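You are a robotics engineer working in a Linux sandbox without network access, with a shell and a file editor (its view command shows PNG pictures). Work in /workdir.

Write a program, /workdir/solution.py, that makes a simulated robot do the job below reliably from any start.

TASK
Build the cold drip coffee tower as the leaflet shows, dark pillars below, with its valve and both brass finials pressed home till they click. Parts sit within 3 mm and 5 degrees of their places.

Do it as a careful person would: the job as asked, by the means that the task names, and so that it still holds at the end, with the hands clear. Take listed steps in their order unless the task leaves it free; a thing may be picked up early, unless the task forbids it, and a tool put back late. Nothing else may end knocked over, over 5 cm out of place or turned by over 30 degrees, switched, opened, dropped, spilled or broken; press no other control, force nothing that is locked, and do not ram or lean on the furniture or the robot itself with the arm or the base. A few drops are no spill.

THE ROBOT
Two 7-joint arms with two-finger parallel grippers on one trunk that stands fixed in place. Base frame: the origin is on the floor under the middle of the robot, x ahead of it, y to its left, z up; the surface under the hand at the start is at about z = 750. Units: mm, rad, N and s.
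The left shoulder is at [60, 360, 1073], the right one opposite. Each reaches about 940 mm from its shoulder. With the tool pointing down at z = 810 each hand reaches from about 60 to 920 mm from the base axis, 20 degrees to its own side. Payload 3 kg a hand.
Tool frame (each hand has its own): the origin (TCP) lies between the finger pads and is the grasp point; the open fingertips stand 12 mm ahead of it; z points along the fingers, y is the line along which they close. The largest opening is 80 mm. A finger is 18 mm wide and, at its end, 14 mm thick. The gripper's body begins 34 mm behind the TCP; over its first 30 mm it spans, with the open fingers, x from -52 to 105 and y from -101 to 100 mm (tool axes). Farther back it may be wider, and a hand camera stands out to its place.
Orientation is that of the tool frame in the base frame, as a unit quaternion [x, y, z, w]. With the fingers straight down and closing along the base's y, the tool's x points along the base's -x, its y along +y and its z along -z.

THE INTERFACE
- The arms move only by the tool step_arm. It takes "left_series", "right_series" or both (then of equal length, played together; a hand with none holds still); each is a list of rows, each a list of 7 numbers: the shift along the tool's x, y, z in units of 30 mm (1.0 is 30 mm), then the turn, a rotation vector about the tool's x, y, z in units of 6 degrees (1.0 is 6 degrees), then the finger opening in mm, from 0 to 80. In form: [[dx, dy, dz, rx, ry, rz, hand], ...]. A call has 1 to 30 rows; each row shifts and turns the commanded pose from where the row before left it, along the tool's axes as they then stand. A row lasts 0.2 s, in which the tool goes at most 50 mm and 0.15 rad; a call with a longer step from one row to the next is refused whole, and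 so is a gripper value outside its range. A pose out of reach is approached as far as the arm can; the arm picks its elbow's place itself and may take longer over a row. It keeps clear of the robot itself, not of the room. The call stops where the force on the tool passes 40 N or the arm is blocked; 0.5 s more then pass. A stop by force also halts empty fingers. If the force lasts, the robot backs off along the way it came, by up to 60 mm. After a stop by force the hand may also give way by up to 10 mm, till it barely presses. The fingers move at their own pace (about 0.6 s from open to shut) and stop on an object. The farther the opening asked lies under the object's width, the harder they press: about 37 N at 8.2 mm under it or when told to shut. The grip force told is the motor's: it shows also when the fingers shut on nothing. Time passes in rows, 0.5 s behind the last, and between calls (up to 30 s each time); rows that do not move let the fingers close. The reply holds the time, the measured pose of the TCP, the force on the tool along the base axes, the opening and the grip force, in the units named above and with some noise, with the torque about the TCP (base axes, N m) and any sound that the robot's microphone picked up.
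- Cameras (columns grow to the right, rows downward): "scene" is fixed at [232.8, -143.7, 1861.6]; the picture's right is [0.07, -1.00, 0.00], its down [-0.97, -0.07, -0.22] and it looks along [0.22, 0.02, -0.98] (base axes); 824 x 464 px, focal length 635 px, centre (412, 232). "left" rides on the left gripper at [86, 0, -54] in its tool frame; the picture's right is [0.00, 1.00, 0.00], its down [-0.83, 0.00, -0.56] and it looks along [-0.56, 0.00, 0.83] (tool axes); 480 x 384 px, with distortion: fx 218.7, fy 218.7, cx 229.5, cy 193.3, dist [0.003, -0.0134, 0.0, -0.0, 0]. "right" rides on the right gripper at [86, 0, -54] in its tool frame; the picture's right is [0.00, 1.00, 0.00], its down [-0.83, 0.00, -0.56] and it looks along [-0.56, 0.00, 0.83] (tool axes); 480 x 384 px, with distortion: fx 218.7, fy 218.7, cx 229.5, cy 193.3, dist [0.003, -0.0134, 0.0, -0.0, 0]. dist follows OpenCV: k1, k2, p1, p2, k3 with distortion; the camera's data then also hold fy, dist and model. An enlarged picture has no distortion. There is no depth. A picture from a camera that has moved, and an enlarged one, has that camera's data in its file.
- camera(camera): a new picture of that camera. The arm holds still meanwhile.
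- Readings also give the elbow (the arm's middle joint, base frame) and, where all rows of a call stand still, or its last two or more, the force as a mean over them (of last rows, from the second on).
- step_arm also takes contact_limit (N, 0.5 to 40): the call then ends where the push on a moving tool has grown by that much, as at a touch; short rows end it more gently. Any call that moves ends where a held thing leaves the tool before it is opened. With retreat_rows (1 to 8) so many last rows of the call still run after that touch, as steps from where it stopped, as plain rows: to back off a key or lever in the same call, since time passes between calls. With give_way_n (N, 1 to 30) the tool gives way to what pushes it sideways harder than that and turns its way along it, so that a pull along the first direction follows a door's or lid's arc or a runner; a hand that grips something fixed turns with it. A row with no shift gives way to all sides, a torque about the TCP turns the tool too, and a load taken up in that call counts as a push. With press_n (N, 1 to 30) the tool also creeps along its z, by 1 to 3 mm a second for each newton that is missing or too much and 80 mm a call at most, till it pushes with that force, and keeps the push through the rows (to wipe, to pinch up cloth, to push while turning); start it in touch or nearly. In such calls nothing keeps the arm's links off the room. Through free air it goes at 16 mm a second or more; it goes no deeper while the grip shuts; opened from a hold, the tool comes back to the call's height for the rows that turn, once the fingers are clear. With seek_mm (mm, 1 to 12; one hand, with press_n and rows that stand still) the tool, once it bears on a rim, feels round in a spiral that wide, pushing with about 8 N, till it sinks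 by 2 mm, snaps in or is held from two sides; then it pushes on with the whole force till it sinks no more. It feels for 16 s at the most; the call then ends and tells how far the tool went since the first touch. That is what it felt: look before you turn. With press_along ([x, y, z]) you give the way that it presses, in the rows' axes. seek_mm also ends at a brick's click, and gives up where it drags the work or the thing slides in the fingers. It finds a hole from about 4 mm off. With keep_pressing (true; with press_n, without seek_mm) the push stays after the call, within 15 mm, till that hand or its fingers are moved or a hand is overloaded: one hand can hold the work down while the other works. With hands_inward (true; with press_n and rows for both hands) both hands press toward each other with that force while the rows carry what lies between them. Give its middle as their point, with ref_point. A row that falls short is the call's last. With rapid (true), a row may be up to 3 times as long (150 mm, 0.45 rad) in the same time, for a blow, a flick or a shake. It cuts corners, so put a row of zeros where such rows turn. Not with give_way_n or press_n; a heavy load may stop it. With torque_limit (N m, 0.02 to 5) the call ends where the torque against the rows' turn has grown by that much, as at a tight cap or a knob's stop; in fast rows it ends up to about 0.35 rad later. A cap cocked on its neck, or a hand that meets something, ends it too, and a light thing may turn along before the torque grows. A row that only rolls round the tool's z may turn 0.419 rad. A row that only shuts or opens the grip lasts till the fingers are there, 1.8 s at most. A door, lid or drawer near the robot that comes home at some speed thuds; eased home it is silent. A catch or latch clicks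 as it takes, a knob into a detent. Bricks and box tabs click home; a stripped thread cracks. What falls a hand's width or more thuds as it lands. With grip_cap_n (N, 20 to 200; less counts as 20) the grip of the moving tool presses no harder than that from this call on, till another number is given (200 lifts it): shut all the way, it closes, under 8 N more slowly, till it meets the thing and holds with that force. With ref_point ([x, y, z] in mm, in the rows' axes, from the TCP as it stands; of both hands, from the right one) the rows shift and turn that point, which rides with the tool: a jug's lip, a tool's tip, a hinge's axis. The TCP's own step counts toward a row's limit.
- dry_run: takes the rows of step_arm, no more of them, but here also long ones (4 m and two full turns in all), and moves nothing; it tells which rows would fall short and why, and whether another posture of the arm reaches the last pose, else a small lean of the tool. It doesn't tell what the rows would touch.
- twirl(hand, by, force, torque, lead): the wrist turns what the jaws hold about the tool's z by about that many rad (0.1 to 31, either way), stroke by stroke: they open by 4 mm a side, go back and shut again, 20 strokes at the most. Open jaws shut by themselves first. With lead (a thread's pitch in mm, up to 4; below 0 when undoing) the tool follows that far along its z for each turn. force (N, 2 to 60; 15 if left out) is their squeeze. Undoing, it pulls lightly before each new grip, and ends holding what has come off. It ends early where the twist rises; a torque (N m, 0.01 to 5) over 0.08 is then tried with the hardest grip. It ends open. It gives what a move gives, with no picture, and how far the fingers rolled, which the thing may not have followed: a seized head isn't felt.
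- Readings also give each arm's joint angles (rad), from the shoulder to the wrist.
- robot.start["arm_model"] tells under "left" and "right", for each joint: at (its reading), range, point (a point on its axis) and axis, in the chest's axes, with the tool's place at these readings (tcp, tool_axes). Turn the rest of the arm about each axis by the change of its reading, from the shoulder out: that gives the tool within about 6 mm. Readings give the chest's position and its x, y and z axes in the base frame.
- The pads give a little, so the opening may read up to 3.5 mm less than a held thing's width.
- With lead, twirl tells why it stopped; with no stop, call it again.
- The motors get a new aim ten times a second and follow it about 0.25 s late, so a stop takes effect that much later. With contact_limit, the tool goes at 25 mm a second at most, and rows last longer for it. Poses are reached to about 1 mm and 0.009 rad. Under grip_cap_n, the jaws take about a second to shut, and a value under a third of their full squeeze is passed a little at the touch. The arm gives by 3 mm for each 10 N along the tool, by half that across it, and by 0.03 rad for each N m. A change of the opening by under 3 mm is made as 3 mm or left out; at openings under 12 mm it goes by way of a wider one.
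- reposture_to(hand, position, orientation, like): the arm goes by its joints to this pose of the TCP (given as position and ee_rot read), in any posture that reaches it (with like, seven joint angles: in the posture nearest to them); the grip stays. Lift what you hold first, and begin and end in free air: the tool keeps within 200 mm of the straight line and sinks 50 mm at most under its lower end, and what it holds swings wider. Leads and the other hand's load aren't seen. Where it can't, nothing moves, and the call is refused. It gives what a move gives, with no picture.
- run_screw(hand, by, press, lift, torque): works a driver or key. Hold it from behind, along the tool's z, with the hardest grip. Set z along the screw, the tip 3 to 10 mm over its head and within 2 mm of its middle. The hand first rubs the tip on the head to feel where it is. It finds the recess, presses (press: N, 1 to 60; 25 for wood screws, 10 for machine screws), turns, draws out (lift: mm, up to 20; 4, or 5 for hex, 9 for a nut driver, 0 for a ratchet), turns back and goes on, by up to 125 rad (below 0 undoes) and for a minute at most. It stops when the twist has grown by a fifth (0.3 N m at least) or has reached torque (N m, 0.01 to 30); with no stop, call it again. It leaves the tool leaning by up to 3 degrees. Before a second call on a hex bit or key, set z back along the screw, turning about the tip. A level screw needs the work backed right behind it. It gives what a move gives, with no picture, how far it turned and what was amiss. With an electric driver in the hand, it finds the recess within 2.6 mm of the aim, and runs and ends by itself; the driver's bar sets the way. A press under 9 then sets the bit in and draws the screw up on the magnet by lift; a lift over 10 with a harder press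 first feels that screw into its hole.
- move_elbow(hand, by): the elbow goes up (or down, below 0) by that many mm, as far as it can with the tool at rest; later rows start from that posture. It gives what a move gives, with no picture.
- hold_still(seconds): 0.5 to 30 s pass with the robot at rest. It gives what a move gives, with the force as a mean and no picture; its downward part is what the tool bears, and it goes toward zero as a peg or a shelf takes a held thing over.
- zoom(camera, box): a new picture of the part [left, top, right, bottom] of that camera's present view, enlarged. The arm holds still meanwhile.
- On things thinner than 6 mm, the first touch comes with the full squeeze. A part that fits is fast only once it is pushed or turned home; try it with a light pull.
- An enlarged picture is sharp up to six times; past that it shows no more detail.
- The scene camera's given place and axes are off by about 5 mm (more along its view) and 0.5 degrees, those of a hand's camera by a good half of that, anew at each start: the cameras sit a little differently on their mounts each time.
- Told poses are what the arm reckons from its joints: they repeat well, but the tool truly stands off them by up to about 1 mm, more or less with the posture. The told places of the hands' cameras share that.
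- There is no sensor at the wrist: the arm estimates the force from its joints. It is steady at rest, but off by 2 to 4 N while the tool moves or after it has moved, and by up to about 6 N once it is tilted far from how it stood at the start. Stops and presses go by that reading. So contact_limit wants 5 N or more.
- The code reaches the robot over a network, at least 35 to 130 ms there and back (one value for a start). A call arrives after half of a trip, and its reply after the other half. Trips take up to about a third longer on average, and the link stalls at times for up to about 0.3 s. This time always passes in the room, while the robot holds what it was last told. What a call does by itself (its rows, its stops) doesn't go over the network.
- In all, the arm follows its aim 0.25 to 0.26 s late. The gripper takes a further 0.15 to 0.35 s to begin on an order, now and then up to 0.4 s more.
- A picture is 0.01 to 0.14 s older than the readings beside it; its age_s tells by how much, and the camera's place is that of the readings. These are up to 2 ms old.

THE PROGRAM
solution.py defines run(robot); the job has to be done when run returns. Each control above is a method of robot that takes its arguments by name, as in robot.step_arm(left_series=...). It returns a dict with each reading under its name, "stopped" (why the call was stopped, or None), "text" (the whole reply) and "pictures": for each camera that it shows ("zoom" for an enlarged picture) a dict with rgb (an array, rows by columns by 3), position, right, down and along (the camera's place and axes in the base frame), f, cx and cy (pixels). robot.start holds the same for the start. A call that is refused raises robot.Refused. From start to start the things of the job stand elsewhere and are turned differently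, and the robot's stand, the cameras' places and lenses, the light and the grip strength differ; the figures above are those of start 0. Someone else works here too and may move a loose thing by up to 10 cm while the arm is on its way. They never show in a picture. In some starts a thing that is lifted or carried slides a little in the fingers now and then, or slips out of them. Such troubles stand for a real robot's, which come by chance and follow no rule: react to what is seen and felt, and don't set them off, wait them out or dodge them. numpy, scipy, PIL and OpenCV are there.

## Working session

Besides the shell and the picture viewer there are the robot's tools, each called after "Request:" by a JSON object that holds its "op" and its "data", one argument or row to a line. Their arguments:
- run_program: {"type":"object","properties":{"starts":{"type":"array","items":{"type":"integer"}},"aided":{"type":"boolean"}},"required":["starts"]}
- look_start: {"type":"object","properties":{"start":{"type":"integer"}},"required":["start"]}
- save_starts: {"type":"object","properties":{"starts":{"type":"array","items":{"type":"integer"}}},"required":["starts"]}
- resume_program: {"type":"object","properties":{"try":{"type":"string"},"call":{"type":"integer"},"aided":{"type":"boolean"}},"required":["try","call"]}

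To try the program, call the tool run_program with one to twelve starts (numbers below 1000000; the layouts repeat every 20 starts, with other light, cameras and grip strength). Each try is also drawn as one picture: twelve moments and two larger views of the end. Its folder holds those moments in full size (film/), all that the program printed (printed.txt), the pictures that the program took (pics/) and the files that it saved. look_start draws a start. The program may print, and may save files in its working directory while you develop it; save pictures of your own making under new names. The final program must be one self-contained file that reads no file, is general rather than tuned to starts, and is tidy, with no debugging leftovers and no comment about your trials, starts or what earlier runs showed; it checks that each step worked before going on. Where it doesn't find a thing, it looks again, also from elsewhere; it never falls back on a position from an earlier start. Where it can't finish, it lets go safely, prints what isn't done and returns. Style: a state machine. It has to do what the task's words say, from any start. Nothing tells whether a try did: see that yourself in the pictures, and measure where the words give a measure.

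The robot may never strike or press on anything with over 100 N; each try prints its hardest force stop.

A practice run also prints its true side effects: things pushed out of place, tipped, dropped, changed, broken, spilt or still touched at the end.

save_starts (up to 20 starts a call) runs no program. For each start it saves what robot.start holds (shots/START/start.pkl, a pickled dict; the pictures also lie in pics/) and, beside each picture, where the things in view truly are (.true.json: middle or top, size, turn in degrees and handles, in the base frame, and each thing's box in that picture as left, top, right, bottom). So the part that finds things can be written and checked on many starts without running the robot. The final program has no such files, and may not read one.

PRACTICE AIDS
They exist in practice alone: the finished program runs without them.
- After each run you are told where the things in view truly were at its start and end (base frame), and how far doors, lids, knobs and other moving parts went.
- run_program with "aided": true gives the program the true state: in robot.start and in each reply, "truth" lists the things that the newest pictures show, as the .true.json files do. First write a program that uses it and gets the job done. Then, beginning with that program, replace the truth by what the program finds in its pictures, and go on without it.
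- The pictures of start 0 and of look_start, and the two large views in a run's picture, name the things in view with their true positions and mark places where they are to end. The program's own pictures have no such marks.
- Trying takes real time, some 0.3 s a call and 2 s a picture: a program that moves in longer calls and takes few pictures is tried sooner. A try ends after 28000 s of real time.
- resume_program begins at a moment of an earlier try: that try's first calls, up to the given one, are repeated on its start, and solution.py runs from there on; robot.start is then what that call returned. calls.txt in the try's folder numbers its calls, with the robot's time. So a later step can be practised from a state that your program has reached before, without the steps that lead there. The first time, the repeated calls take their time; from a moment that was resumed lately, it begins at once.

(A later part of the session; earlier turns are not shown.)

```bash
cd /workdir; cat p_geo.py p_kit.py p_steps.py
```

```text
from enum import Enum, auto
from typing import NamedTuple

import cv2
import numpy as np
from scipy.spatial.transform import Rotation

UP = np.array([0.0, 0.0, 1.0])


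# --------------------------------------------------------------------------
# Frames
# --------------------------------------------------------------------------

def frame(place=(0, 0, 0), turn=(0, 0, 0)):
    """A 4x4 frame from a place and a rotation vector or matrix."""
    result = np.eye(4)
    turn = np.asarray(turn, float)
    result[:3, :3] = turn if turn.ndim == 2 else Rotation.from_rotvec(turn).as_matrix()
    result[:3, 3] = place
    return result


def inverse(pose):
    return frame(-pose[:3, :3].T @ pose[:3, 3], pose[:3, :3].T)


def carry(pose, points):
    return np.asarray(points, float) @ pose[:3, :3].T + pose[:3, 3]


def shifted(pose, by):
    return frame(by) @ pose


def turn_of(pose):
    return Rotation.from_matrix(pose[:3, :3]).as_rotvec()


def yaw_of(pose):
    return np.arctan2(pose[1, 0], pose[0, 0])


def tilt_of(pose):
    return np.degrees(np.arccos(np.clip(pose[2, 2], -1, 1)))


def unit(vectors):
    return vectors / np.maximum(np.linalg.norm(vectors, axis=-1, keepdims=True), 1e-9)


def wrapped(angle, period=2 * np.pi):
    return (angle + period / 2) % period - period / 2


# --------------------------------------------------------------------------
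# Solids: each tells its outline as seen from an eye, and what it hides
# --------------------------------------------------------------------------

def circle(radius, z, step, at=(0, 0)):
    count = int(np.clip(2 * np.pi * radius / step, 12, 120))
    angles = (np.arange(count) + 0.5) * 2 * np.pi / count
    out = np.stack([np.cos(angles), np.sin(angles), 0 * angles], 1)
    return out * radius + [at[0], at[1], z], np.cross(UP, out), out


def line(start, end, step):
    start, end = np.asarray(start, float), np.asarray(end, float)
    count = max(1, int(np.linalg.norm(end - start) / step))
    along = (np.arange(count)[:, None] + 0.5) / count
    return start + along * (end - start), np.tile(unit(end - start), (count, 1))


class Turned:
    """A turned solid. Its profile runs from the axis at the bottom outward and round to the top."""

    def __init__(self, stuff, profile, at=(0, 0)):
        self.stuff = stuff
        self.profile = np.array(profile, float)
        self.at = np.array([at[0], at[1], 0.0])
        self.run = np.diff(self.profile, axis=0)
        self.normals = unit(self.run[:, ::-1] * [1, -1])

    def outline(self, eye, step):
        """Yields points, tangents, the outward normals, and a weight."""
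        eye = eye - self.at
        for k in range(1, len(self.profile) - 1):
            radius, z = self.profile[k]
            before, after = self.normals[k - 1], self.normals[k]
            convex = before[0] * after[1] - before[1] * after[0] > 0
            points, tangents, out = circle(radius, z, step)
            facing = [np.sum((out * n[0] + UP * n[1]) * (eye - points), 1) > 0 for n in (before, after)]
            normals = unit(out * (before + after)[0] + UP * (before + after)[1])
            if convex:
                rim = facing[0] ^ facing[1]
                yield points[rim] + self.at, tangents[rim], normals[rim], 1.0
            if before @ after < 0.75 and convex:
                crease = facing[0] & facing[1]
                yield points[crease] + self.at, tangents[crease], normals[crease], 0.4
        reach, bearing = np.hypot(eye[0], eye[1]), np.arctan2(eye[1], eye[0])
        for low, high, normal in zip(self.profile, self.profile[1:], self.normals):
            if normal[0] < 0.3 or np.linalg.norm(high - low) < 2:
                continue
            cosine = (normal @ low - normal[1] * eye[2]) / max(normal[0] * reach, 1e-6)
            if abs(cosine) < 1:
                for angle in bearing + np.arccos(cosine) * np.array([-1, 1]):
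                    out = np.array([np.cos(angle), np.sin(angle), 0])
                    points, tangents = line(out * low[0] + UP * low[1], out * high[0] + UP * high[1], step)
                    yield points + self.at, tangents, np.tile(out * normal[0] + UP * normal[1], (len(points), 1)), 1.0

    def hides(self, points, eye):
        start, way = points - self.at, eye - points
        hidden = np.zeros(len(points), bool)
        flat_way, flat_start = np.sum(way[:, :2] ** 2, 1), np.sum(start[:, :2] ** 2, 1)
        mixed = np.sum(way[:, :2] * start[:, :2], 1)
        with np.errstate(all="ignore"):
            for (r0, z0), (r1, z1) in zip(self.profile, self.profile[1:]):
                if z0 == z1:
                    t = (z0 - start[:, 2]) / way[:, 2]
                    radius = np.sqrt(flat_start + 2 * mixed * t + flat_way * t * t)
                    hidden |= (t > 0) & (t < 1) & ((radius - r0) * (radius - r1) <= 0)
                    continue
                slope = (r1 - r0) / (z1 - z0)
                here, rate = r0 + slope * (start[:, 2] - z0), slope * way[:, 2]
                a, b, c = flat_way - rate ** 2, mixed - here * rate, flat_start - here ** 2
                for sign in (-1, 1):
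                    t = (-b + sign * np.sqrt(b * b - a * c)) / a
                    z = start[:, 2] + t * way[:, 2]
                    hidden |= (t > 0) & (t < 1) & ((z - z0) * (z - z1) <= 0)
        return hidden

    def skin(self, step):
        """Yields points of the surface with their normals."""
        for low, high, normal in zip(self.profile, self.profile[1:], self.normals):
            if np.linalg.norm(high - low) > 2:
                for radius, z in line(low, high, step)[0]:
                    points, _, out = circle(radius, z, step)
                    yield points + self.at, out * normal[0] + UP * normal[1]


class Board:
    """A block with upright round holes, given as (x, radius)."""

    def __init__(self, stuff, low, high, holes=()):
        self.stuff, self.holes = stuff, holes
        self.low, self.high = np.array(low, float), np.array(high, float)

    def outline(self, eye, step):
        ends = np.array([self.low, self.high])
        for axis in range(3):
            one, two = (axis + 1) % 3, (axis + 2) % 3
            for i, j in ((0, 0), (0, 1), (1, 0), (1, 1)):
                edge, normal = ends.copy(), np.zeros(3)
                edge[:, one], edge[:, two] = ends[i, one], ends[j, two]
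                normal[one], normal[two] = 2 * i - 1, 2 * j - 1
                faces = int(np.sum(normal * (eye - edge[0]) > 0))
                if faces:
                    points, tangents = line(*edge, 2 * step)
                    yield points, tangents, np.tile(unit(normal), (len(points), 1)), 1.0 if faces == 1 else 0.4
        for x, radius in self.holes:
            for z, side in ((self.low[2], -1), (self.high[2], 1)):
                points, tangents, out = circle(radius, z, step, (x, 0))
                yield points, tangents, unit(UP * side - out), 1.0

    def hides(self, points, eye):
        way = eye - points
        way[np.abs(way) < 1e-9] = 1e-9
        cuts = np.stack([(self.low - points) / way, (self.high - points) / way])
        enter, leave = np.maximum(cuts.min(0).max(1), 0), np.minimum(cuts.max(0).min(1), 1)
        hidden = enter < leave
        for x, radius in self.holes:
            inside = [np.linalg.norm((points + way * t[:, None])[:, :2] - [x, 0], axis=1) < radius
                      for t in (enter, leave)]
            hidden &= ~(inside[0] & inside[1])
        return hidden

    def skin(self, step):
        x, y = np.meshgrid(*(np.arange(self.low[k] + 3, self.high[k] - 2, 2 * step) for k in (0, 1)))
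        solid = np.ones(x.shape, bool)
        for at, radius in self.holes:
            solid &= np.hypot(x - at, y) > radius + 2
        for z, side in ((self.low[2], -1), (self.high[2], 1)):
            points = np.stack([x[solid], y[solid], np.full(solid.sum(), z)], 1)
            yield points, np.tile(UP * side, (len(points), 1))


class Bands:
    """The painted bands of a clear glass, given as (radius, lower edge, upper edge)."""

    def __init__(self, stuff, bands):
        self.stuff, self.bands = stuff, bands

    def outline(self, eye, step):
        for radius, low, high in self.bands:
            for z, side in ((low, -1), (high, 1)):
                points, tangents, out = circle(radius, z, 1.5 * step)
                broad = np.abs(np.sum(out * unit(eye - points), 1)) > 0.15
                yield points[broad], tangents[broad], np.tile(UP * side, (broad.sum(), 1)), 1.0

    def hides(self, points, eye):
        return np.zeros(len(points), bool)

    def skin(self, step):
        for radius, low, high in self.bands:
            if high - low > 2:
                points, _, out = circle(radius, (low + high) / 2, step)
                yield points, out


class Shape:
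    """A part, made of solids, with its origin in the middle of its underside. Clear glass shows no outline."""

    def __init__(self, *solids):
        self.solids = [solid for solid in solids if solid.stuff != "glass"]
        self.bulk = np.concatenate([points for solid in solids for points, _ in solid.skin(4)])
        self.radius = np.linalg.norm(self.bulk[:, :2], axis=1).max()

    def hides(self, pose, points, eye):
        back = inverse(pose)
        points, eye = carry(back, points), carry(back, eye)
        return np.any([solid.hides(points, eye) for solid in self.solids], 0)

    def outline(self, pose, eye, step, others=()):
        """The visible edges: points, tangents, outward normals, weights and stuffs."""
        own_eye = carry(inverse(pose), eye)
        pieces = [(*piece, solid.stuff) for solid in self.solids for piece in solid.outline(own_eye, step)]
        points, tangents, normals = (np.concatenate([p[k] for p in pieces]) @ pose[:3, :3].T for k in range(3))
        points += pose[:3, 3]
        weights, stuffs = (np.concatenate([np.full(len(p[0]), p[k]) for p in pieces]) for k in (3, 4))
        seen = np.ones(len(points), bool)
        for shape, place in ((self, pose), *others):
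            seen &= ~shape.hides(place, points + 0.15 * normals, eye)
        return points[seen], tangents[seen], normals[seen], weights[seen], stuffs[seen]

    def face(self, pose, eye):
        """The points on the surface of the main solid that the eye sees."""
        pieces = list(self.solids[0].skin(2))
        points = carry(pose, np.concatenate([p[0] for p in pieces]))
        normals = np.concatenate([p[1] for p in pieces]) @ pose[:3, :3].T
        facing = np.sum(normals * unit(eye - points), 1) > 0.3
        return points[facing & ~self.hides(pose, points + 0.3 * normals, eye)]


# --------------------------------------------------------------------------
# The kit (mm)
# --------------------------------------------------------------------------

PEG_X = 62.0

# How each stuff stands out from a grey ground, as logarithms: brightness, red over green, green over blue.
COLOURS = {
    "wood": ((-1.4, 0.1, 0.0), (-0.25, 0.45, 0.4)),
    "pale": ((-0.5, -0.02, 0.13), (0.15, 0.25, 0.45)),
    "brass": ((-1.0, 0.05, 0.5), (0.1, 0.45, 1.5)),
    "white": ((-0.2, -0.06, -0.06), (0.5, 0.06, 0.08)),
    "steel": ((-0.75, -0.06, -0.06), (0.2, 0.06, 0.08)),
    "black": ((-1.8, -0.08, -0.08), (-0.85, 0.08, 0.08)),
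    "blue": ((-1.0, -0.3, -0.35), (-0.2, -0.03, -0.05)),
    "paint": ((-1.2, 0.0, 0.0), (-0.15, 0.35, 0.25)),
}


def peg(low, high, x=0.0):
    return Turned("brass", [(3.9, low), (3.9, high - 1.15), (2.75, high), (0, high)], (x, 0))


def pillar(stuff, length):
    return Shape(Turned(stuff, [(0, 0), (11, 0), (11, 9), (9.5, 12), (9.5, length - 12), (11, length - 9),
                                (11, length), (0, length)]), peg(length, length + 24))


FOOT = Shape(Board("wood", (-87.7, -55.7, 3), (87.7, 55.7, 15)),
             Turned("brass", [(33, 15), (33, 22), (31, 22), (29.5, 20.3), (29.5, 15)]),
             peg(15, 32, -PEG_X), peg(15, 32, PEG_X))
DECK = Shape(Board("wood", (-76, -28.5, 0), (76, 28.5, 10), [(-PEG_X, 4.4), (0, 21.5), (PEG_X, 4.4)]))
DARK = pillar("wood", 92)
PALE = pillar("pale", 72)
CARAFE = Shape(Bands("paint", [(29.1, 14.2, 15.8), (29.1, 26.2, 27.8), (29.1, 38.2, 39.8), (23.1, 60.3, 63.3)]),
               Turned("glass", [(29, 0), (29, 48), (23, 56), (23, 64)]))
CYLINDER = Shape(Bands("paint", [(21.1, 3, 6), (25.1, 14.4, 17.6), (21.1, 52.1, 55.1)]),
                 Turned("glass", [(21, 0), (21, 14), (25, 14), (25, 18), (21, 18), (21, 56)]))
TANK = Shape(Bands("blue", [(31.1, 30.2, 31.8), (31.1, 40.2, 41.8), (31.1, 50.2, 51.8), (31.1, 58.2, 61.3)]),
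             Turned("brass", [(0, 3), (7.9, 3), (7.9, 18), (6, 18), (3.8, 15.5), (3.8, 4), (0, 4)]),
             Turned("glass", [(21, 0), (21, 14), (31, 14), (31, 62)]))
CATCHER = Shape(Turned("black", [(4.7, 0), (19, 0), (19, 7), (25, 7), (25, 16), (22, 16), (4.7, 2), (4.7, 0)]))
FILTER = Shape(Turned("steel", [(0, 0), (18, 0), (18, 40), (21, 40), (21, 49), (16.6, 49), (16.6, 2), (0, 2)]))
SPREADER = Shape(Turned("white", [(0, 0), (15.5, 0), (15.5, 7), (21, 7), (21, 16), (18, 16), (18, 7),
                                  (14.1, 7), (14.1, 2), (0, 2)]))
FINIAL = Shape(Turned("brass", [(0, 0), (10, 0), (10, 3), (8.3, 5.5), (10.5, 10.5), (10.5, 20), (9, 22.6),
                                (4.2, 27), (0, 27)]))
VALVE = Shape(Turned("brass", [(0, 0), (3.45, 0), (3.45, 66), (6.9, 66), (7.85, 67), (7.85, 85), (6.85, 86), (0, 86)]))
COVER = Shape(Turned("wood", [(8.6, 0), (27, 0), (27, 7), (31, 7), (31, 10), (14, 13), (14, 23), (8.6, 23), (8.6, 0)]))


class Kind(NamedTuple):
    """A sort of part, and how the fingers take it: at what height, over what width, how far off its middle.

    rest is how high over the table it waits."""
    name: str
    shape: Shape
    hold: float
    width: float
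    aside: float = 0.0
    rest: float = 4.0


class Step(NamedTuple):
    """A step of the leaflet: where the part sits over the foot, how far it goes in, and which steps guide it."""
    kind: Kind
    x: float
    z: float
    depth: float
    guides: tuple = ()
    clicks: bool = False


foot = Kind("foot", FOOT, 0, 0, rest=0)
carafe = Kind("carafe", CARAFE, 32.5, 58)
catcher = Kind("drip catcher", CATCHER, 20.5, 50)
dark = Kind("dark pillar", DARK, 90, 22)
deck = Kind("deck", DECK, 13, 56.3, aside=47.9, rest=11)
cylinder = Kind("brew cylinder", CYLINDER, 44, 42)
sieve = Kind("coffee filter", FILTER, 53.5, 42)
spreader = Kind("drip spreader", SPREADER, 20.5, 42)
pale = Kind("pale pillar", PALE, 70, 22)
finial = Kind("finial", FINIAL, 21, 21)
tank = Kind("water tank", TANK, 52, 62)
valve = Kind("valve", VALVE, 79, 15.7)
cover = Kind("tank cover", COVER, 26, 28)
BOARDS = foot, deck

STEPS = (
    Step(foot, 0, 0, 0),
    Step(carafe, 0, 15.7, 7),
    Step(catcher, 0, 72.7, 7, (1,)),
    Step(dark, PEG_X, 15.7, 17),
    Step(dark, -PEG_X, 15.7, 17),
    Step(deck, 0, 108, 24, (3, 4)),
    Step(cylinder, 0, 104, 14),
    Step(sieve, 0, 120, 40, (6,)),
    Step(spreader, 0, 162, 7, (7,)),
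    Step(pale, PEG_X, 118, 14, (3,)),
    Step(pale, -PEG_X, 118, 14, (4,)),
    Step(deck, 0, 190.5, 24, (9, 10)),
    Step(finial, PEG_X, 200.5, 14, (9,), clicks=True),
    Step(finial, -PEG_X, 200.5, 14, (10,), clicks=True),
    Step(tank, 0, 186.5, 14),
    Step(valve, 0, 189.8, 14.7, (14,), clicks=True),
    Step(cover, 0, 241.2, 35, (14, 15)),
)


class Part:
    """A part of the kit, with its pose as last seen."""

    def __init__(self, kind, pose):
        self.kind, self.shape, self.pose = kind, kind.shape, pose

    @property
    def place(self):
        return self.pose[:3, 3]

    @property
    def bulk(self):
        return carry(self.pose, self.shape.bulk)

    def clashes(self, other):
        """Whether one of the two stands within the other, seen from above."""
        gaps = [np.linalg.norm(a.bulk[:, :2] - b.place[:2], axis=1).min() for a, b in ((self, other), (other, self))]
        return min(gaps) < 8 or np.linalg.norm((self.place - other.place)[:2]) < 25
```

```bash
cd /workdir; cat p_vis.py p_arm.py p_dev.py sm.py
```

```text
# --------------------------------------------------------------------------
# Seeing: the outlines of the kit's shapes are matched to the edges in pictures
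# --------------------------------------------------------------------------

class View:
    """A picture with the frame of the camera that took it."""

    def __init__(self, picture, mount):
        left, _, right = np.linalg.svd(np.stack([picture[k] for k in ("right", "down", "along")], 1))
        self.told = frame(picture["position"], left @ right)
        self.remount(mount)
        self.f = picture["f"]
        self.centre = np.array([picture["cx"], picture["cy"]]) - 0.5
        self.rgb = cv2.GaussianBlur(picture["rgb"].astype(np.float32), (0, 0), 0.8)
        self.size = np.array(self.rgb.shape[1::-1])
        red, green, blue = np.moveaxis(self.rgb, 2, 0)
        self.tones = np.dstack([red + green + blue + 45, 3.5 * (green - blue), 3.5 * (red - green)])

    def remount(self, mount):
        self.pose = self.told @ mount
        self.eye = self.pose[:3, 3]

    def local(self, points):
        return (points - self.eye) @ self.pose[:3, :3]

    def project(self, points):
        local = self.local(points)
        return local[..., :2] / np.maximum(local[..., 2:], 1) * self.f + self.centre

    def shows(self, pixels, margin=3):
        return np.all((pixels >= margin) & (pixels <= self.size - 1 - margin), -1)

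    def grain(self, point):
        """The width of a pixel at this point."""
        return max(self.local(point)[2], 20) / self.f

    def colour(self, points):
        """The typical colour at these points, as logarithms: brightness, red over green, green over blue."""
        pixels = self.project(points)
        columns, rows = pixels[self.shows(pixels)].round().astype(int).T
        if len(rows) < 5:
            return np.full(3, np.nan)
        red, green, blue = np.log(np.median(self.rgb[rows, columns], 0) + 8)
        return np.array([green, red - green, green - blue])

    def across(self, points, tangents):
        """Where edges lie in the picture, and the directions square to them."""
        pixels = self.project(points)
        return pixels, unit(self.project(points + 0.1 * tangents) - pixels)[:, ::-1] * [1, -1]

    def find_edges(self, points, tangents, reach):
        """For each model edge: how far off (mm) the picture's edge is, its strength, and the way it lies."""
        pixels, normals = self.across(points, tangents)
        local = self.local(points)
        ways = np.column_stack([normals, -np.sum(normals * local[:, :2], 1) / local[:, 2]]) @ self.pose[:3, :3].T
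        grain = local[:, 2] / self.f
        span = int(np.clip(reach / np.median(grain), 2, 40)) + 3
        steps = np.arange(-span, span + 1)
        lines = pixels[:, None] + steps[:, None] * normals[:, None]
        along = 1.5 * normals[:, None, ::-1] * [1, -1]
        tones = sum(cv2.remap(self.tones, (lines + k * along).astype(np.float32), None, cv2.INTER_LINEAR,
                              borderMode=cv2.BORDER_REPLICATE) for k in (-1, 0, 1)) / 3
        slope = np.linalg.norm(tones[:, 2:] - tones[:, :-2], axis=2)
        before, here, after = slope[:, :-2], slope[:, 1:-1], slope[:, 2:]
        contrast = here / tones[:, 2:-2, 0]
        near = np.exp(-0.5 * (steps[2:-2] / (0.7 * (span - 2))) ** 2)
        merit = np.where((here >= before) & (here > after), np.sqrt(contrast) * near, 0)
        best = np.arange(len(points)), merit.argmax(1)
        bend = np.minimum(before[best] - 2 * here[best] + after[best], -1e-9)
        offset = steps[2:-2][best[1]] + np.clip(0.5 * (before[best] - after[best]) / bend, -0.5, 0.5)
        strength = np.where(merit[best] > 0, contrast[best], 0)
        return offset * grain, np.clip((strength - 0.02) / 0.06, 0, 1), ways


def stitch(tiles):
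    """One picture from three by three enlarged ones."""
    f = tiles[4]["f"]
    size = np.array(tiles[4]["rgb"].shape[1::-1])
    centre = np.array([tiles[4]["cx"], tiles[4]["cy"]]) + size
    canvas = np.zeros((3 * size[1], 3 * size[0], 3), np.uint8)
    for tile in tiles:
        scale = f / tile["f"]
        shift = centre - 0.5 - scale * (np.array([tile["cx"], tile["cy"]]) - 0.5)
        warp = np.column_stack([scale * np.eye(2), shift])
        covered = cv2.warpAffine(np.ones(size[::-1], np.uint8), warp, canvas.shape[1::-1], flags=cv2.INTER_NEAREST)
        warped = cv2.warpAffine(tile["rgb"], warp, canvas.shape[1::-1], borderMode=cv2.BORDER_REPLICATE)
        canvas[covered > 0] = warped[covered > 0]
    return {**tiles[4], "rgb": canvas, "cx": centre[0], "cy": centre[1]}


def edge_matches(view, shape, pose, reach, others=()):
    """Points of the outline, the ways square to it, the offsets to the picture's edges, weights, and the fit."""
    grain = view.grain(pose[:3, 3])
    points, tangents, _, weights, _ = shape.outline(pose, view.eye, max(0.8, 5 * grain), others)
    shown = view.shows(view.project(points), 5)
    if shown.sum() < 12:
        return np.zeros((0, 3)), np.zeros((0, 3)), np.zeros(0), np.zeros(0), 0.0
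    points, tangents, weights = points[shown], tangents[shown], weights[shown]
    offsets, strength, ways = view.find_edges(points, tangents, reach)
    close = strength / (1 + (offsets / (0.25 + grain)) ** 4)
    trust = weights * strength / (1 + (offsets / (0.35 * reach + 0.5 * grain)) ** 2)
    return points, ways, offsets, trust, float(np.average(close, weights=weights))


def settle(views, shape, pose, slack, others=(), reaches=(2.5, 1.5, 1.0, 0.6, 0.6), prior=None, axes=np.eye(3)):
    """Moves a shape till its outline lies on the pictures' edges; returns its pose and how well it fits (0..1).

    slack tells how far it may be from the prior pose: three shifts (mm) and three turns (rad) along the axes."""
    prior = pose if prior is None else prior
    both = np.kron(np.eye(2), axes)
    stiffness = both @ np.diag(1 / np.maximum(slack, 1e-4) ** 2) @ both.T
    fit = 0.0
    for reach in reaches:
        strayed = np.r_[pose[:3, 3] - prior[:3, 3], turn_of(pose @ inverse(prior))]
        matrix, pull, fits = stiffness.copy(), -stiffness @ strayed, []
        for view in views:
            points, ways, offsets, trust, fit = edge_matches(view, shape, pose, reach, others)
            rows = np.hstack([ways, np.cross(points - pose[:3, 3], ways)])
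            matrix += 4 * rows.T @ (rows * trust[:, None])
            pull += 4 * rows.T @ (trust * offsets)
            fits.append(fit)
        step, fit = np.linalg.solve(matrix, pull), float(np.mean(fits))
        pose = frame(pose[:3, 3] + step[:3], frame(turn=step[3:])[:3, :3] @ pose[:3, :3])
    return pose, fit


def edge_maps(view, blur):
    """How clearly an edge of each of eight directions passes by each pixel."""
    tones = cv2.GaussianBlur(view.tones, (0, 0), 0.7)
    dx, dy = (cv2.Sobel(tones, cv2.CV_32F, k, 1 - k) / (4 * tones[..., :1]) for k in (1, 0))
    xx, xy, yy = np.sum(dx * dx, 2), np.sum(dx * dy, 2), np.sum(dy * dy, 2)
    power = np.sqrt(xx + yy)
    angle = 0.5 * np.arctan2(2 * xy, xx - yy)
    clear = np.clip((power - 0.02) / 0.08, 0, 1) * (power / (cv2.dilate(power, np.ones((3, 3))) + 1e-6)) ** 4
    size = 2 * int(round(blur)) + 1
    spread = cv2.getStructuringElement(cv2.MORPH_ELLIPSE, (size, size))
    maps = []
    for k in range(8):
        aligned = clear * np.cos(angle - k * np.pi / 8) ** 8
        maps.append(cv2.GaussianBlur(cv2.dilate(aligned.astype(np.float32), spread), (0, 0), 0.3 + 0.5 * blur))
    maps = np.array(maps)
    return maps - 0.7 * cv2.GaussianBlur(maps.mean(0), (0, 0), 3 + 2 * blur)


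def sweep(view, maps, shape, pose, shifts, others=(), most=160):
    """How well the shape's outline meets edges when it is moved by each of the shifts."""
    step = max(2.0, 4 * view.grain(pose[:3, 3]))
    points, tangents, _, weights, _ = shape.outline(pose, view.eye, step, others)
    if len(points) < 8:
        return np.zeros(len(shifts))
    keep = np.linspace(0, len(points) - 1, min(most, len(points))).astype(int)
    points, weights = points[keep], weights[keep]
    normals = view.across(points, tangents[keep])[1]
    bins = np.round(np.arctan2(normals[:, 1], normals[:, 0]) * 8 / np.pi).astype(int) % 8
    pixels = view.project(points + shifts[:, None])
    shown = view.shows(pixels)
    columns, rows = np.moveaxis(np.clip(pixels + 0.5, 0, view.size - 1).astype(int), 2, 0)
    return (maps[bins, rows, columns] * shown) @ weights / np.maximum(shown @ weights, 0.7 * weights.sum())


def grid(reach, step, axes=np.eye(3)[:2]):
    """Shifts within a square, along two axes."""
    ticks = np.arange(-np.floor(reach / step), np.floor(reach / step) + 1) * step
    return np.stack(np.meshgrid(ticks, ticks), -1).reshape(-1, 2) @ axes


def locate(view, shape, pose, shifts, step, others=(), yaws=(0,)):
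    """The pose, among these shifts and turns, whose outline meets the most edges."""
    maps = edge_maps(view, 0.6 * step / view.grain(pose[:3, 3]))
    poses = [pose @ frame(turn=UP * yaw) for yaw in yaws]
    scores = np.array([sweep(view, maps, shape, p, shifts, others) for p in poses])
    turn, shift = np.unravel_index(scores.argmax(), scores.shape)
    return shifted(poses[turn], shifts[shift])


def match(view, shape, pose, reach, slack, others=(), yaws=(0,)):
    """Finds a shape that stands within reach of a pose, at that height; returns its pose and its fit."""
    step = max(0.7, reach / 25, view.grain(pose[:3, 3]))
    return settle([view], shape, locate(view, shape, pose, grid(reach, step), step, others, yaws), slack, others)


def match_deep(view, shape, pose):
    """As match, for a camera that may sit well off its told place, also along its view."""
    nearer = unit(view.eye - pose[:3, 3])
    return max((match(view, shape, shifted(pose, nearer * depth), 16, [9, 9, 9, 0.02, 0.02, 0.1],
                      yaws=np.radians([-2, 0, 2])) for depth in range(-16, 17, 4)), key=lambda found: found[1])


def calibrate(views, shape, seen, level):
    """Finds how the camera truly sits on its mount, from where its views show a shape that stands on the table.

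    Returns the shape's true pose, the mount, and how well the worst view fits them."""
    pose, mount = frame((*seen[0][:2, 3], level), UP * yaw_of(seen[0])), np.eye(4)
    stiffness = 1 / np.array([50, 50, 0.5, 0.003, 0.003, 1, 4, 4, 6, 0.01, 0.01, 0.01]) ** 2
    for reach in (1.0, 1.5, 1.0, 0.6, 0.6):
        strayed = np.r_[0, 0, pose[2, 3] - level, np.cross(UP, pose[:3, 2])[:2], 0, mount[:3, 3], turn_of(mount)]
        matrix, pull, fits = np.diag(stiffness), -stiffness * strayed, []
        for view, start in zip(views, seen):
            points, ways, offsets, trust, fit = edge_matches(view, shape, start, reach)
            offsets = offsets + np.sum(ways * (points - carry(pose @ inverse(start), points)), 1)
            own = ways @ view.pose[:3, :3]
            rows = np.hstack([ways, np.cross(points - pose[:3, 3], ways), -own, -np.cross(view.local(points), own)])
            matrix += rows.T @ (rows * trust[:, None])
            pull += rows.T @ (trust * offsets)
            fits.append(fit)
        step = np.linalg.solve(matrix, pull)
        pose = frame(pose[:3, 3] + step[:3], frame(turn=step[3:6])[:3, :3] @ pose[:3, :3])
        mount = mount @ frame(step[6:9], step[9:])
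        for view in views:
            view.remount(mount)
        seen = [settle([view], shape, pose, [1, 1, 1, 0.002, 0.002, 0.002])[0] for view in views]
    return pose, mount, min(fits)


def likeness(view, shape, pose):
    """How well the colour at this pose suits the shape (0..1)."""
    ground = circle(shape.radius + 10, pose[2, 3], 3, pose[:2, 3])[0]
    colour = view.colour(shape.face(pose, view.eye)) - view.colour(ground)
    off = (colour - np.clip(colour, *COLOURS[shape.solids[0].stuff])) / [0.3, 0.15, 0.2]
    return float(np.nan_to_num(1 / (1 + off @ off)))


def scan(view, shape, cells, cell, yaws, maps):
    """The likeliest poses of a standing shape in square cells round the given places, each with its merit."""
    shifts, peaks = grid(cell / 2, cell / 32), []
    for place in cells:
        poses = [frame(place, UP * yaw) for yaw in yaws]
        scores = np.array([sweep(view, maps, shape, pose, shifts, most=100) for pose in poses])
        for _ in range(2):
            turn, shift = np.unravel_index(scores.argmax(), scores.shape)
            peaks.append((scores[turn, shift], shifted(poses[turn], shifts[shift])))
            scores[:, np.linalg.norm(shifts - shifts[shift], axis=1) < 25] = 0
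    tried = []
    for _, pose in sorted(peaks, key=lambda peak: -peak[0]):
        if len(tried) < 10 and all(np.linalg.norm(pose[:3, 3] - place) > 12 for place in tried):
            tried.append(pose[:3, 3])
            found, fit = settle([view], shape, pose, [9, 9, 4, 0, 0, 0.1], reaches=(4, 2.5, 1.5, 1.0, 1.0))
            yield fit * likeness(view, shape, found), shifted(found, UP * (pose[2, 3] - found[2, 3]))


# --------------------------------------------------------------------------
# The arms
# --------------------------------------------------------------------------

WRIST_BACK, WRIST_SIDE = 207.0, 88.0
NEAREST_WRIST, FARTHEST_WRIST = 234.0, 715.0
FARTHEST_ACROSS = 310.0
FINGERTIP = 12.0
GIVE = 0.3  # mm that the arm yields to each newton along the tool


class Halted(Exception):
    """A move through free air was stopped."""


def attitude(yaw, lean=0.0):
    """The tool's axes with the fingers down, turned about the vertical and leant about the closing line."""
    return Rotation.from_euler("ZY", [yaw, np.pi + lean]).as_matrix()


def heading(tool):
    return np.arctan2(-tool[0, 1], tool[1, 1])


def gripper_blocks(opening):
    """The gripper as blocks in the tool frame: body, box, camera, wrist and fingers."""
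    blocks = [((-21, -102, -150), (21, 102, -34)), ((-52, -18, -85), (-20, 18, -38)),
              ((20, -14, -100), (105, 14, -35)), ((-46, -46, -250), (46, 46, -100))]
    for side in (-1, 1):
        for half, inner, outer, back, front in ((9, 0, 14, -5, FINGERTIP), (10, 9, 21, -12, -5), (11, 9, 27, -34, -12)):
            low, high = sorted(side * (opening / 2 + np.array([inner, outer])))
            blocks.append(((-half, low, back), (half, high, front)))
    return np.array(blocks, float)


def clearance(tool, opening, points):
    """How near the gripper comes to the points on its way straight down to this pose."""
    blocks = gripper_blocks(opening)
    points = points[np.linalg.norm(points[:, :2] - tool[:2, 3], axis=1) < 170]
    local = carry(inverse(tool), np.concatenate([points - UP * rise for rise in (0, 30, 60, 90)]))[:, None]
    gaps = np.maximum(np.maximum(blocks[:, 0] - local, local - blocks[:, 1]), 0)
    return np.linalg.norm(gaps, axis=2).min(initial=100)


class Hand:
    """One arm, with its gripper and its camera."""

    def __init__(self, robot, side):
        self.robot, self.side = robot, side
        self.sign = 1 if side == "left" else -1
        self.shoulder = np.add(robot.start["chest position"], robot.start["arm_model"][side]["point"][0])
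        self.clicked = False
        self.note(robot.start)
        self.aim, self.opening = self.pose, 80.0
        self.lens = robot.start["pictures"][side]
        self.size = np.array(self.lens["rgb"].shape[1::-1])
        self.mount = np.eye(4)
        self.camera = inverse(self.pose) @ View(self.lens, self.mount).told

    def note(self, reply):
        self.pose = frame(reply[self.side + "_position"], Rotation.from_quat(reply[self.side + "_ee_rot"]).as_matrix())
        self.force = np.array(reply[self.side + "_force"])
        self.width = reply[self.side + "_width"]
        sounds = " ".join(line for line in reply["text"].splitlines() if line.startswith("heard"))
        self.clicked = self.clicked or "snap" in sounds or "click" in sounds

    def bearing(self, tool):
        way = tool[:3, 3] - self.shoulder
        return np.arctan2(way[1], way[0])

    def twist(self, tool):
        """How far the last joint is turned from the middle of its range."""
        return wrapped(heading(tool) - self.bearing(tool) + self.sign * np.pi / 4)

    def reaches(self, tool):
        """Whether the arm gets to this pose in its plain posture."""
        flange = tool[:3, 3] - WRIST_BACK * tool[:3, 2]
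        toward = self.shoulder - flange
        wrist = flange + WRIST_SIDE * unit(toward - (toward @ tool[:3, 2]) * tool[:3, 2])
        return (NEAREST_WRIST < np.linalg.norm(wrist - self.shoulder) < FARTHEST_WRIST
                and abs(self.twist(tool)) < 2.5 and -self.sign * tool[1, 3] < FARTHEST_ACROSS)

    def between(self, start, end, pace):
        """Poses on the straight line to the end; the wrist turns the way that stays within its range."""
        spin = self.twist(end) - self.twist(start) + self.bearing(end) - self.bearing(start)
        rest = turn_of(frame(turn=-UP * spin) @ end @ inverse(start))
        way = end[:3, 3] - start[:3, 3]
        count = int(np.ceil(max(np.linalg.norm(way) / pace, (abs(spin) + np.linalg.norm(rest)) / 0.12, 1)))
        for share in np.arange(1, count + 1) / count:
            turn = frame(turn=UP * spin * share) @ frame(turn=rest * share) @ start
            yield frame(start[:3, 3] + way * share, turn[:3, :3])

    def row(self, step=np.eye(4)):
        return [*map(float, np.r_[step[:3, 3] / 30, np.degrees(turn_of(step)) / 6, self.opening])]

    def send(self, rows, **options):
        reply = self.robot.step_arm(**{self.side + "_series": rows}, **options)
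        self.note(reply)
        return reply["stopped"]

    def go(self, *targets, pace=40.0, **options):
        """Moves through the targets by so many mm a row; returns why it was stopped, or None."""
        path = [self.aim]
        for target in targets:
            if len(path) == 1 or not np.allclose(path[-1], target):
                path += self.between(path[-1], target, pace)
        for first in range(0, len(path) - 1, 30):
            leg = path[first:first + 31]
            stopped = self.send([self.row(inverse(a) @ b) for a, b in zip(leg, leg[1:])], **options)
            strayed = inverse(leg[-1]) @ self.pose
            if stopped or np.linalg.norm(strayed[:3, 3]) > 9 or np.linalg.norm(turn_of(strayed)) > 0.06:
                self.aim = self.pose
                return stopped or "the arm fell short"
        self.aim = path[-1] @ frame(0.3 * strayed[:3, 3], 0.3 * turn_of(strayed)) if pace > 20 else path[-1]
        return None

    def move(self, *targets, **options):
        """A move that should meet nothing."""
        stopped = self.go(*targets, **options)
        if stopped:
            raise Halted(stopped)

    def travel(self, target, level):
        """Rises to a level, crosses, and comes down to the target."""
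        corners = [shifted(pose, UP * max(0, level - pose[2, 3])) for pose in (self.aim, target)]
        self.move(*corners, target, pace=35)

    def grip(self, opening):
        self.opening = float(np.clip(opening, 0, 80))
        self.send([self.row()])

    def press(self, force):
        """Presses straight down, and takes the load off again."""
        down = -UP @ self.pose[:3, :3]
        if not self.send([self.row()] * 10, press_n=force, press_along=[float(v) for v in down]):
            self.send([self.row(frame(-down * GIVE * max(self.force[2], 0) / 3))] * 3)
        self.aim = self.pose

    def fingers(self):
        """The fingers as a shape with its pose, for what they hide."""
        return Shape(*(Board("finger", *block) for block in gripper_blocks(self.width)[4:])), self.pose

    def zoom(self, corner, size):
        box = [int(round(edge)) for edge in (*corner, *(corner + size))]
        return self.robot.zoom(camera=self.side, box=box)["pictures"]["zoom"]

    def view_of(self, picture):
        view = View(picture, self.mount)
        self.pose = view.told @ inverse(self.camera)
        return view

    def look(self, points, margin):
        """An enlarged picture of the points, with so many mm round them."""
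        local = carry(inverse(self.pose @ self.camera @ self.mount), points)
        depth = np.maximum(local[:, 2:], 30)
        pixels = local[:, :2] / depth * self.lens["f"] + [self.lens["cx"], self.lens["cy"]]
        border = margin * self.lens["f"] / depth
        low, high = np.clip((pixels - border).min(0), 0, self.size), np.clip((pixels + border).max(0), 0, self.size)
        size = self.size * max(1 / 6, *((high - low) / self.size))
        return self.view_of(self.zoom(np.clip((low + high - size) / 2, 0, self.size - size), size))

    def panorama(self):
        """The whole view, three times enlarged, put together from nine pictures."""
        tiles = [self.zoom(self.size * [column, row] / 3, self.size / 3) for row in range(3) for column in range(3)]
        return self.view_of(stitch(tiles))


# DEV
np.set_printoptions(precision=2, suppress=True, linewidth=200)
_n = [0, 0]
import pickle, os
_f = open('log.txt' if os.getcwd() != '/workdir' else os.devnull, 'w')
def log(*a):
    print('[%d]' % _n[1], *[('%.2f' % x if isinstance(x, float) else x) for x in a], flush=True, file=_f)
def show(view, shape, pose, others=()):
    im = view.rgb.astype('u1')[..., ::-1].copy()
    p, t, _, w, _ = shape.outline(pose, view.eye, max(.8, 5 * view.grain(pose[:3, 3])), others)
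    for (u, v), k in zip(view.project(p), w):
        if -9 < u < 3000 and -9 < v < 3000: cv2.circle(im, (int(u * 16), int(v * 16)), 12, (0, 255, 0) if k > .9 else (255, 0, 255), -1, cv2.LINE_AA, 4)
    cv2.putText(im, str(_n[1]), (3, 14), 0, .5, (0, 0, 255), 1)
    cv2.imwrite('o%03d.jpg' % _n[1], im)
class Counter:
    def __init__(s, r): s.r = r; s.start = r.start; s.Refused = r.Refused
    def __getattr__(s, k):
        def f(**a):
            _n[1] += 1
            r = getattr(s.r, k)(**a)
            for l in r['text'].split('\n'):
                if any(w in l.lower() for w in ('sound', 'click', 'heard', 'thud', 'press', 'seek', 'short', 'left the', 'slip', 'slid')) or (r['stopped'] and l.startswith('stopped') and 'as much as' not in l): log('   TEXT', l[:300], [r.get(k[:-6] + 'position') for k in a if k.endswith('_series')])
            return r
        return f
KINDS_ = {k.name: k for k in [s.kind for s in STEPS]}
_plan = Job.plan
def _dump(self):
    pickle.dump(dict(start={k: v for k, v in self.hands[0].robot.start.items() if k != 'truth'}, hands=[(h.aim, h.opening, h.mount) for h in self.hands], loose=[(p.kind.name, p.pose) for p in self.loose], built=[(p.kind.name, p.pose) for p in self.built]), open('st%03d.pkl' % _n[1], 'wb'))
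    return _plan(self)
Job.plan = _dump
_pan = Hand.panorama
def _panorama(self):
    v = _pan(self); cv2.imwrite('pan%03d.jpg' % _n[1], v.rgb[::-1, ::-1, ::-1].astype('u1')); return v
Hand.panorama = _panorama
def resumed(robot):
    c = Counter(robot)
    path = open('/workdir/resume.txt').read().strip()
    d = pickle.load(open(path, 'rb')); _n[1] = int(path[-7:-4])
    c.start = d['start']; job = Job(c)
    for h, v in zip(job.hands, d['hands']):
        h.aim, h.opening, h.mount = v; h.pose = h.aim
    job.loose, job.built = ([Part(KINDS_[n], p) for n, p in d[k]] for k in ('loose', 'built'))
    job.calibrated = True
    def once():
        del job.survey
        return State.PLAN
    job.survey = once
    return job
def run(robot):
    if 'arm_model' in robot.start and robot.start['t'] == 0:
        return Job(Counter(robot)).run()
    resumed(robot).run()
# summary of logs: python sm.py runs/020_*
import sys,re,numpy as np
for r in sys.argv[1:]:
    L=open(r+'/log.txt').read().split('\n'); name=''; fits={}; out=[]
    for l in L:
        w=l.split()
        if len(w)<2: continue
        n=[float(x) for x in re.findall(r'-?\d+\.\d*',l)]
        if w[1]=='==':
            name=w[-5] if w[-5]!='pillar' else w[2]
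            if abs(n[1])>1: out.append(f'{w[0]} {name} {w[-4]} lean {n[1]:.0f} yaw {n[0]:.0f}/{n[2]:.0f}')
        elif w[1] in ('hover','both','low','held','board','guide','check'):
            fits.setdefault(w[1],[]).append((n[0],name))
            if w[1]=='held' and (max(map(abs,n[1:4]))>1.5 or max(map(abs,n[4:7]))>2): out.append(name+' '+l)
            if w[1]=='check' and (max(map(abs,n[1:4]))>1.6 or n[4]>1.5): out.append(name+' '+l)
        elif w[1]=='rim' and (n[0] or n[1]): out.append(name+' '+l)
        elif w[1] in('SETBACK','touch') and 'was stopped' not in l or (w[1]=='TEXT' and 'snap' not in l): out.append(name+' '+l[:130])
    print(r,'snaps',sum('heard: snap' in l for l in L),'| worst:',' '.join(f'{k} {min(v)[0]:.2f}({min(v)[1]})' for k,v in fits.items()))
    for o in out[:int(__import__('os').environ.get('N',14))]: print('    ',re.sub(r' +',' ',o))
```

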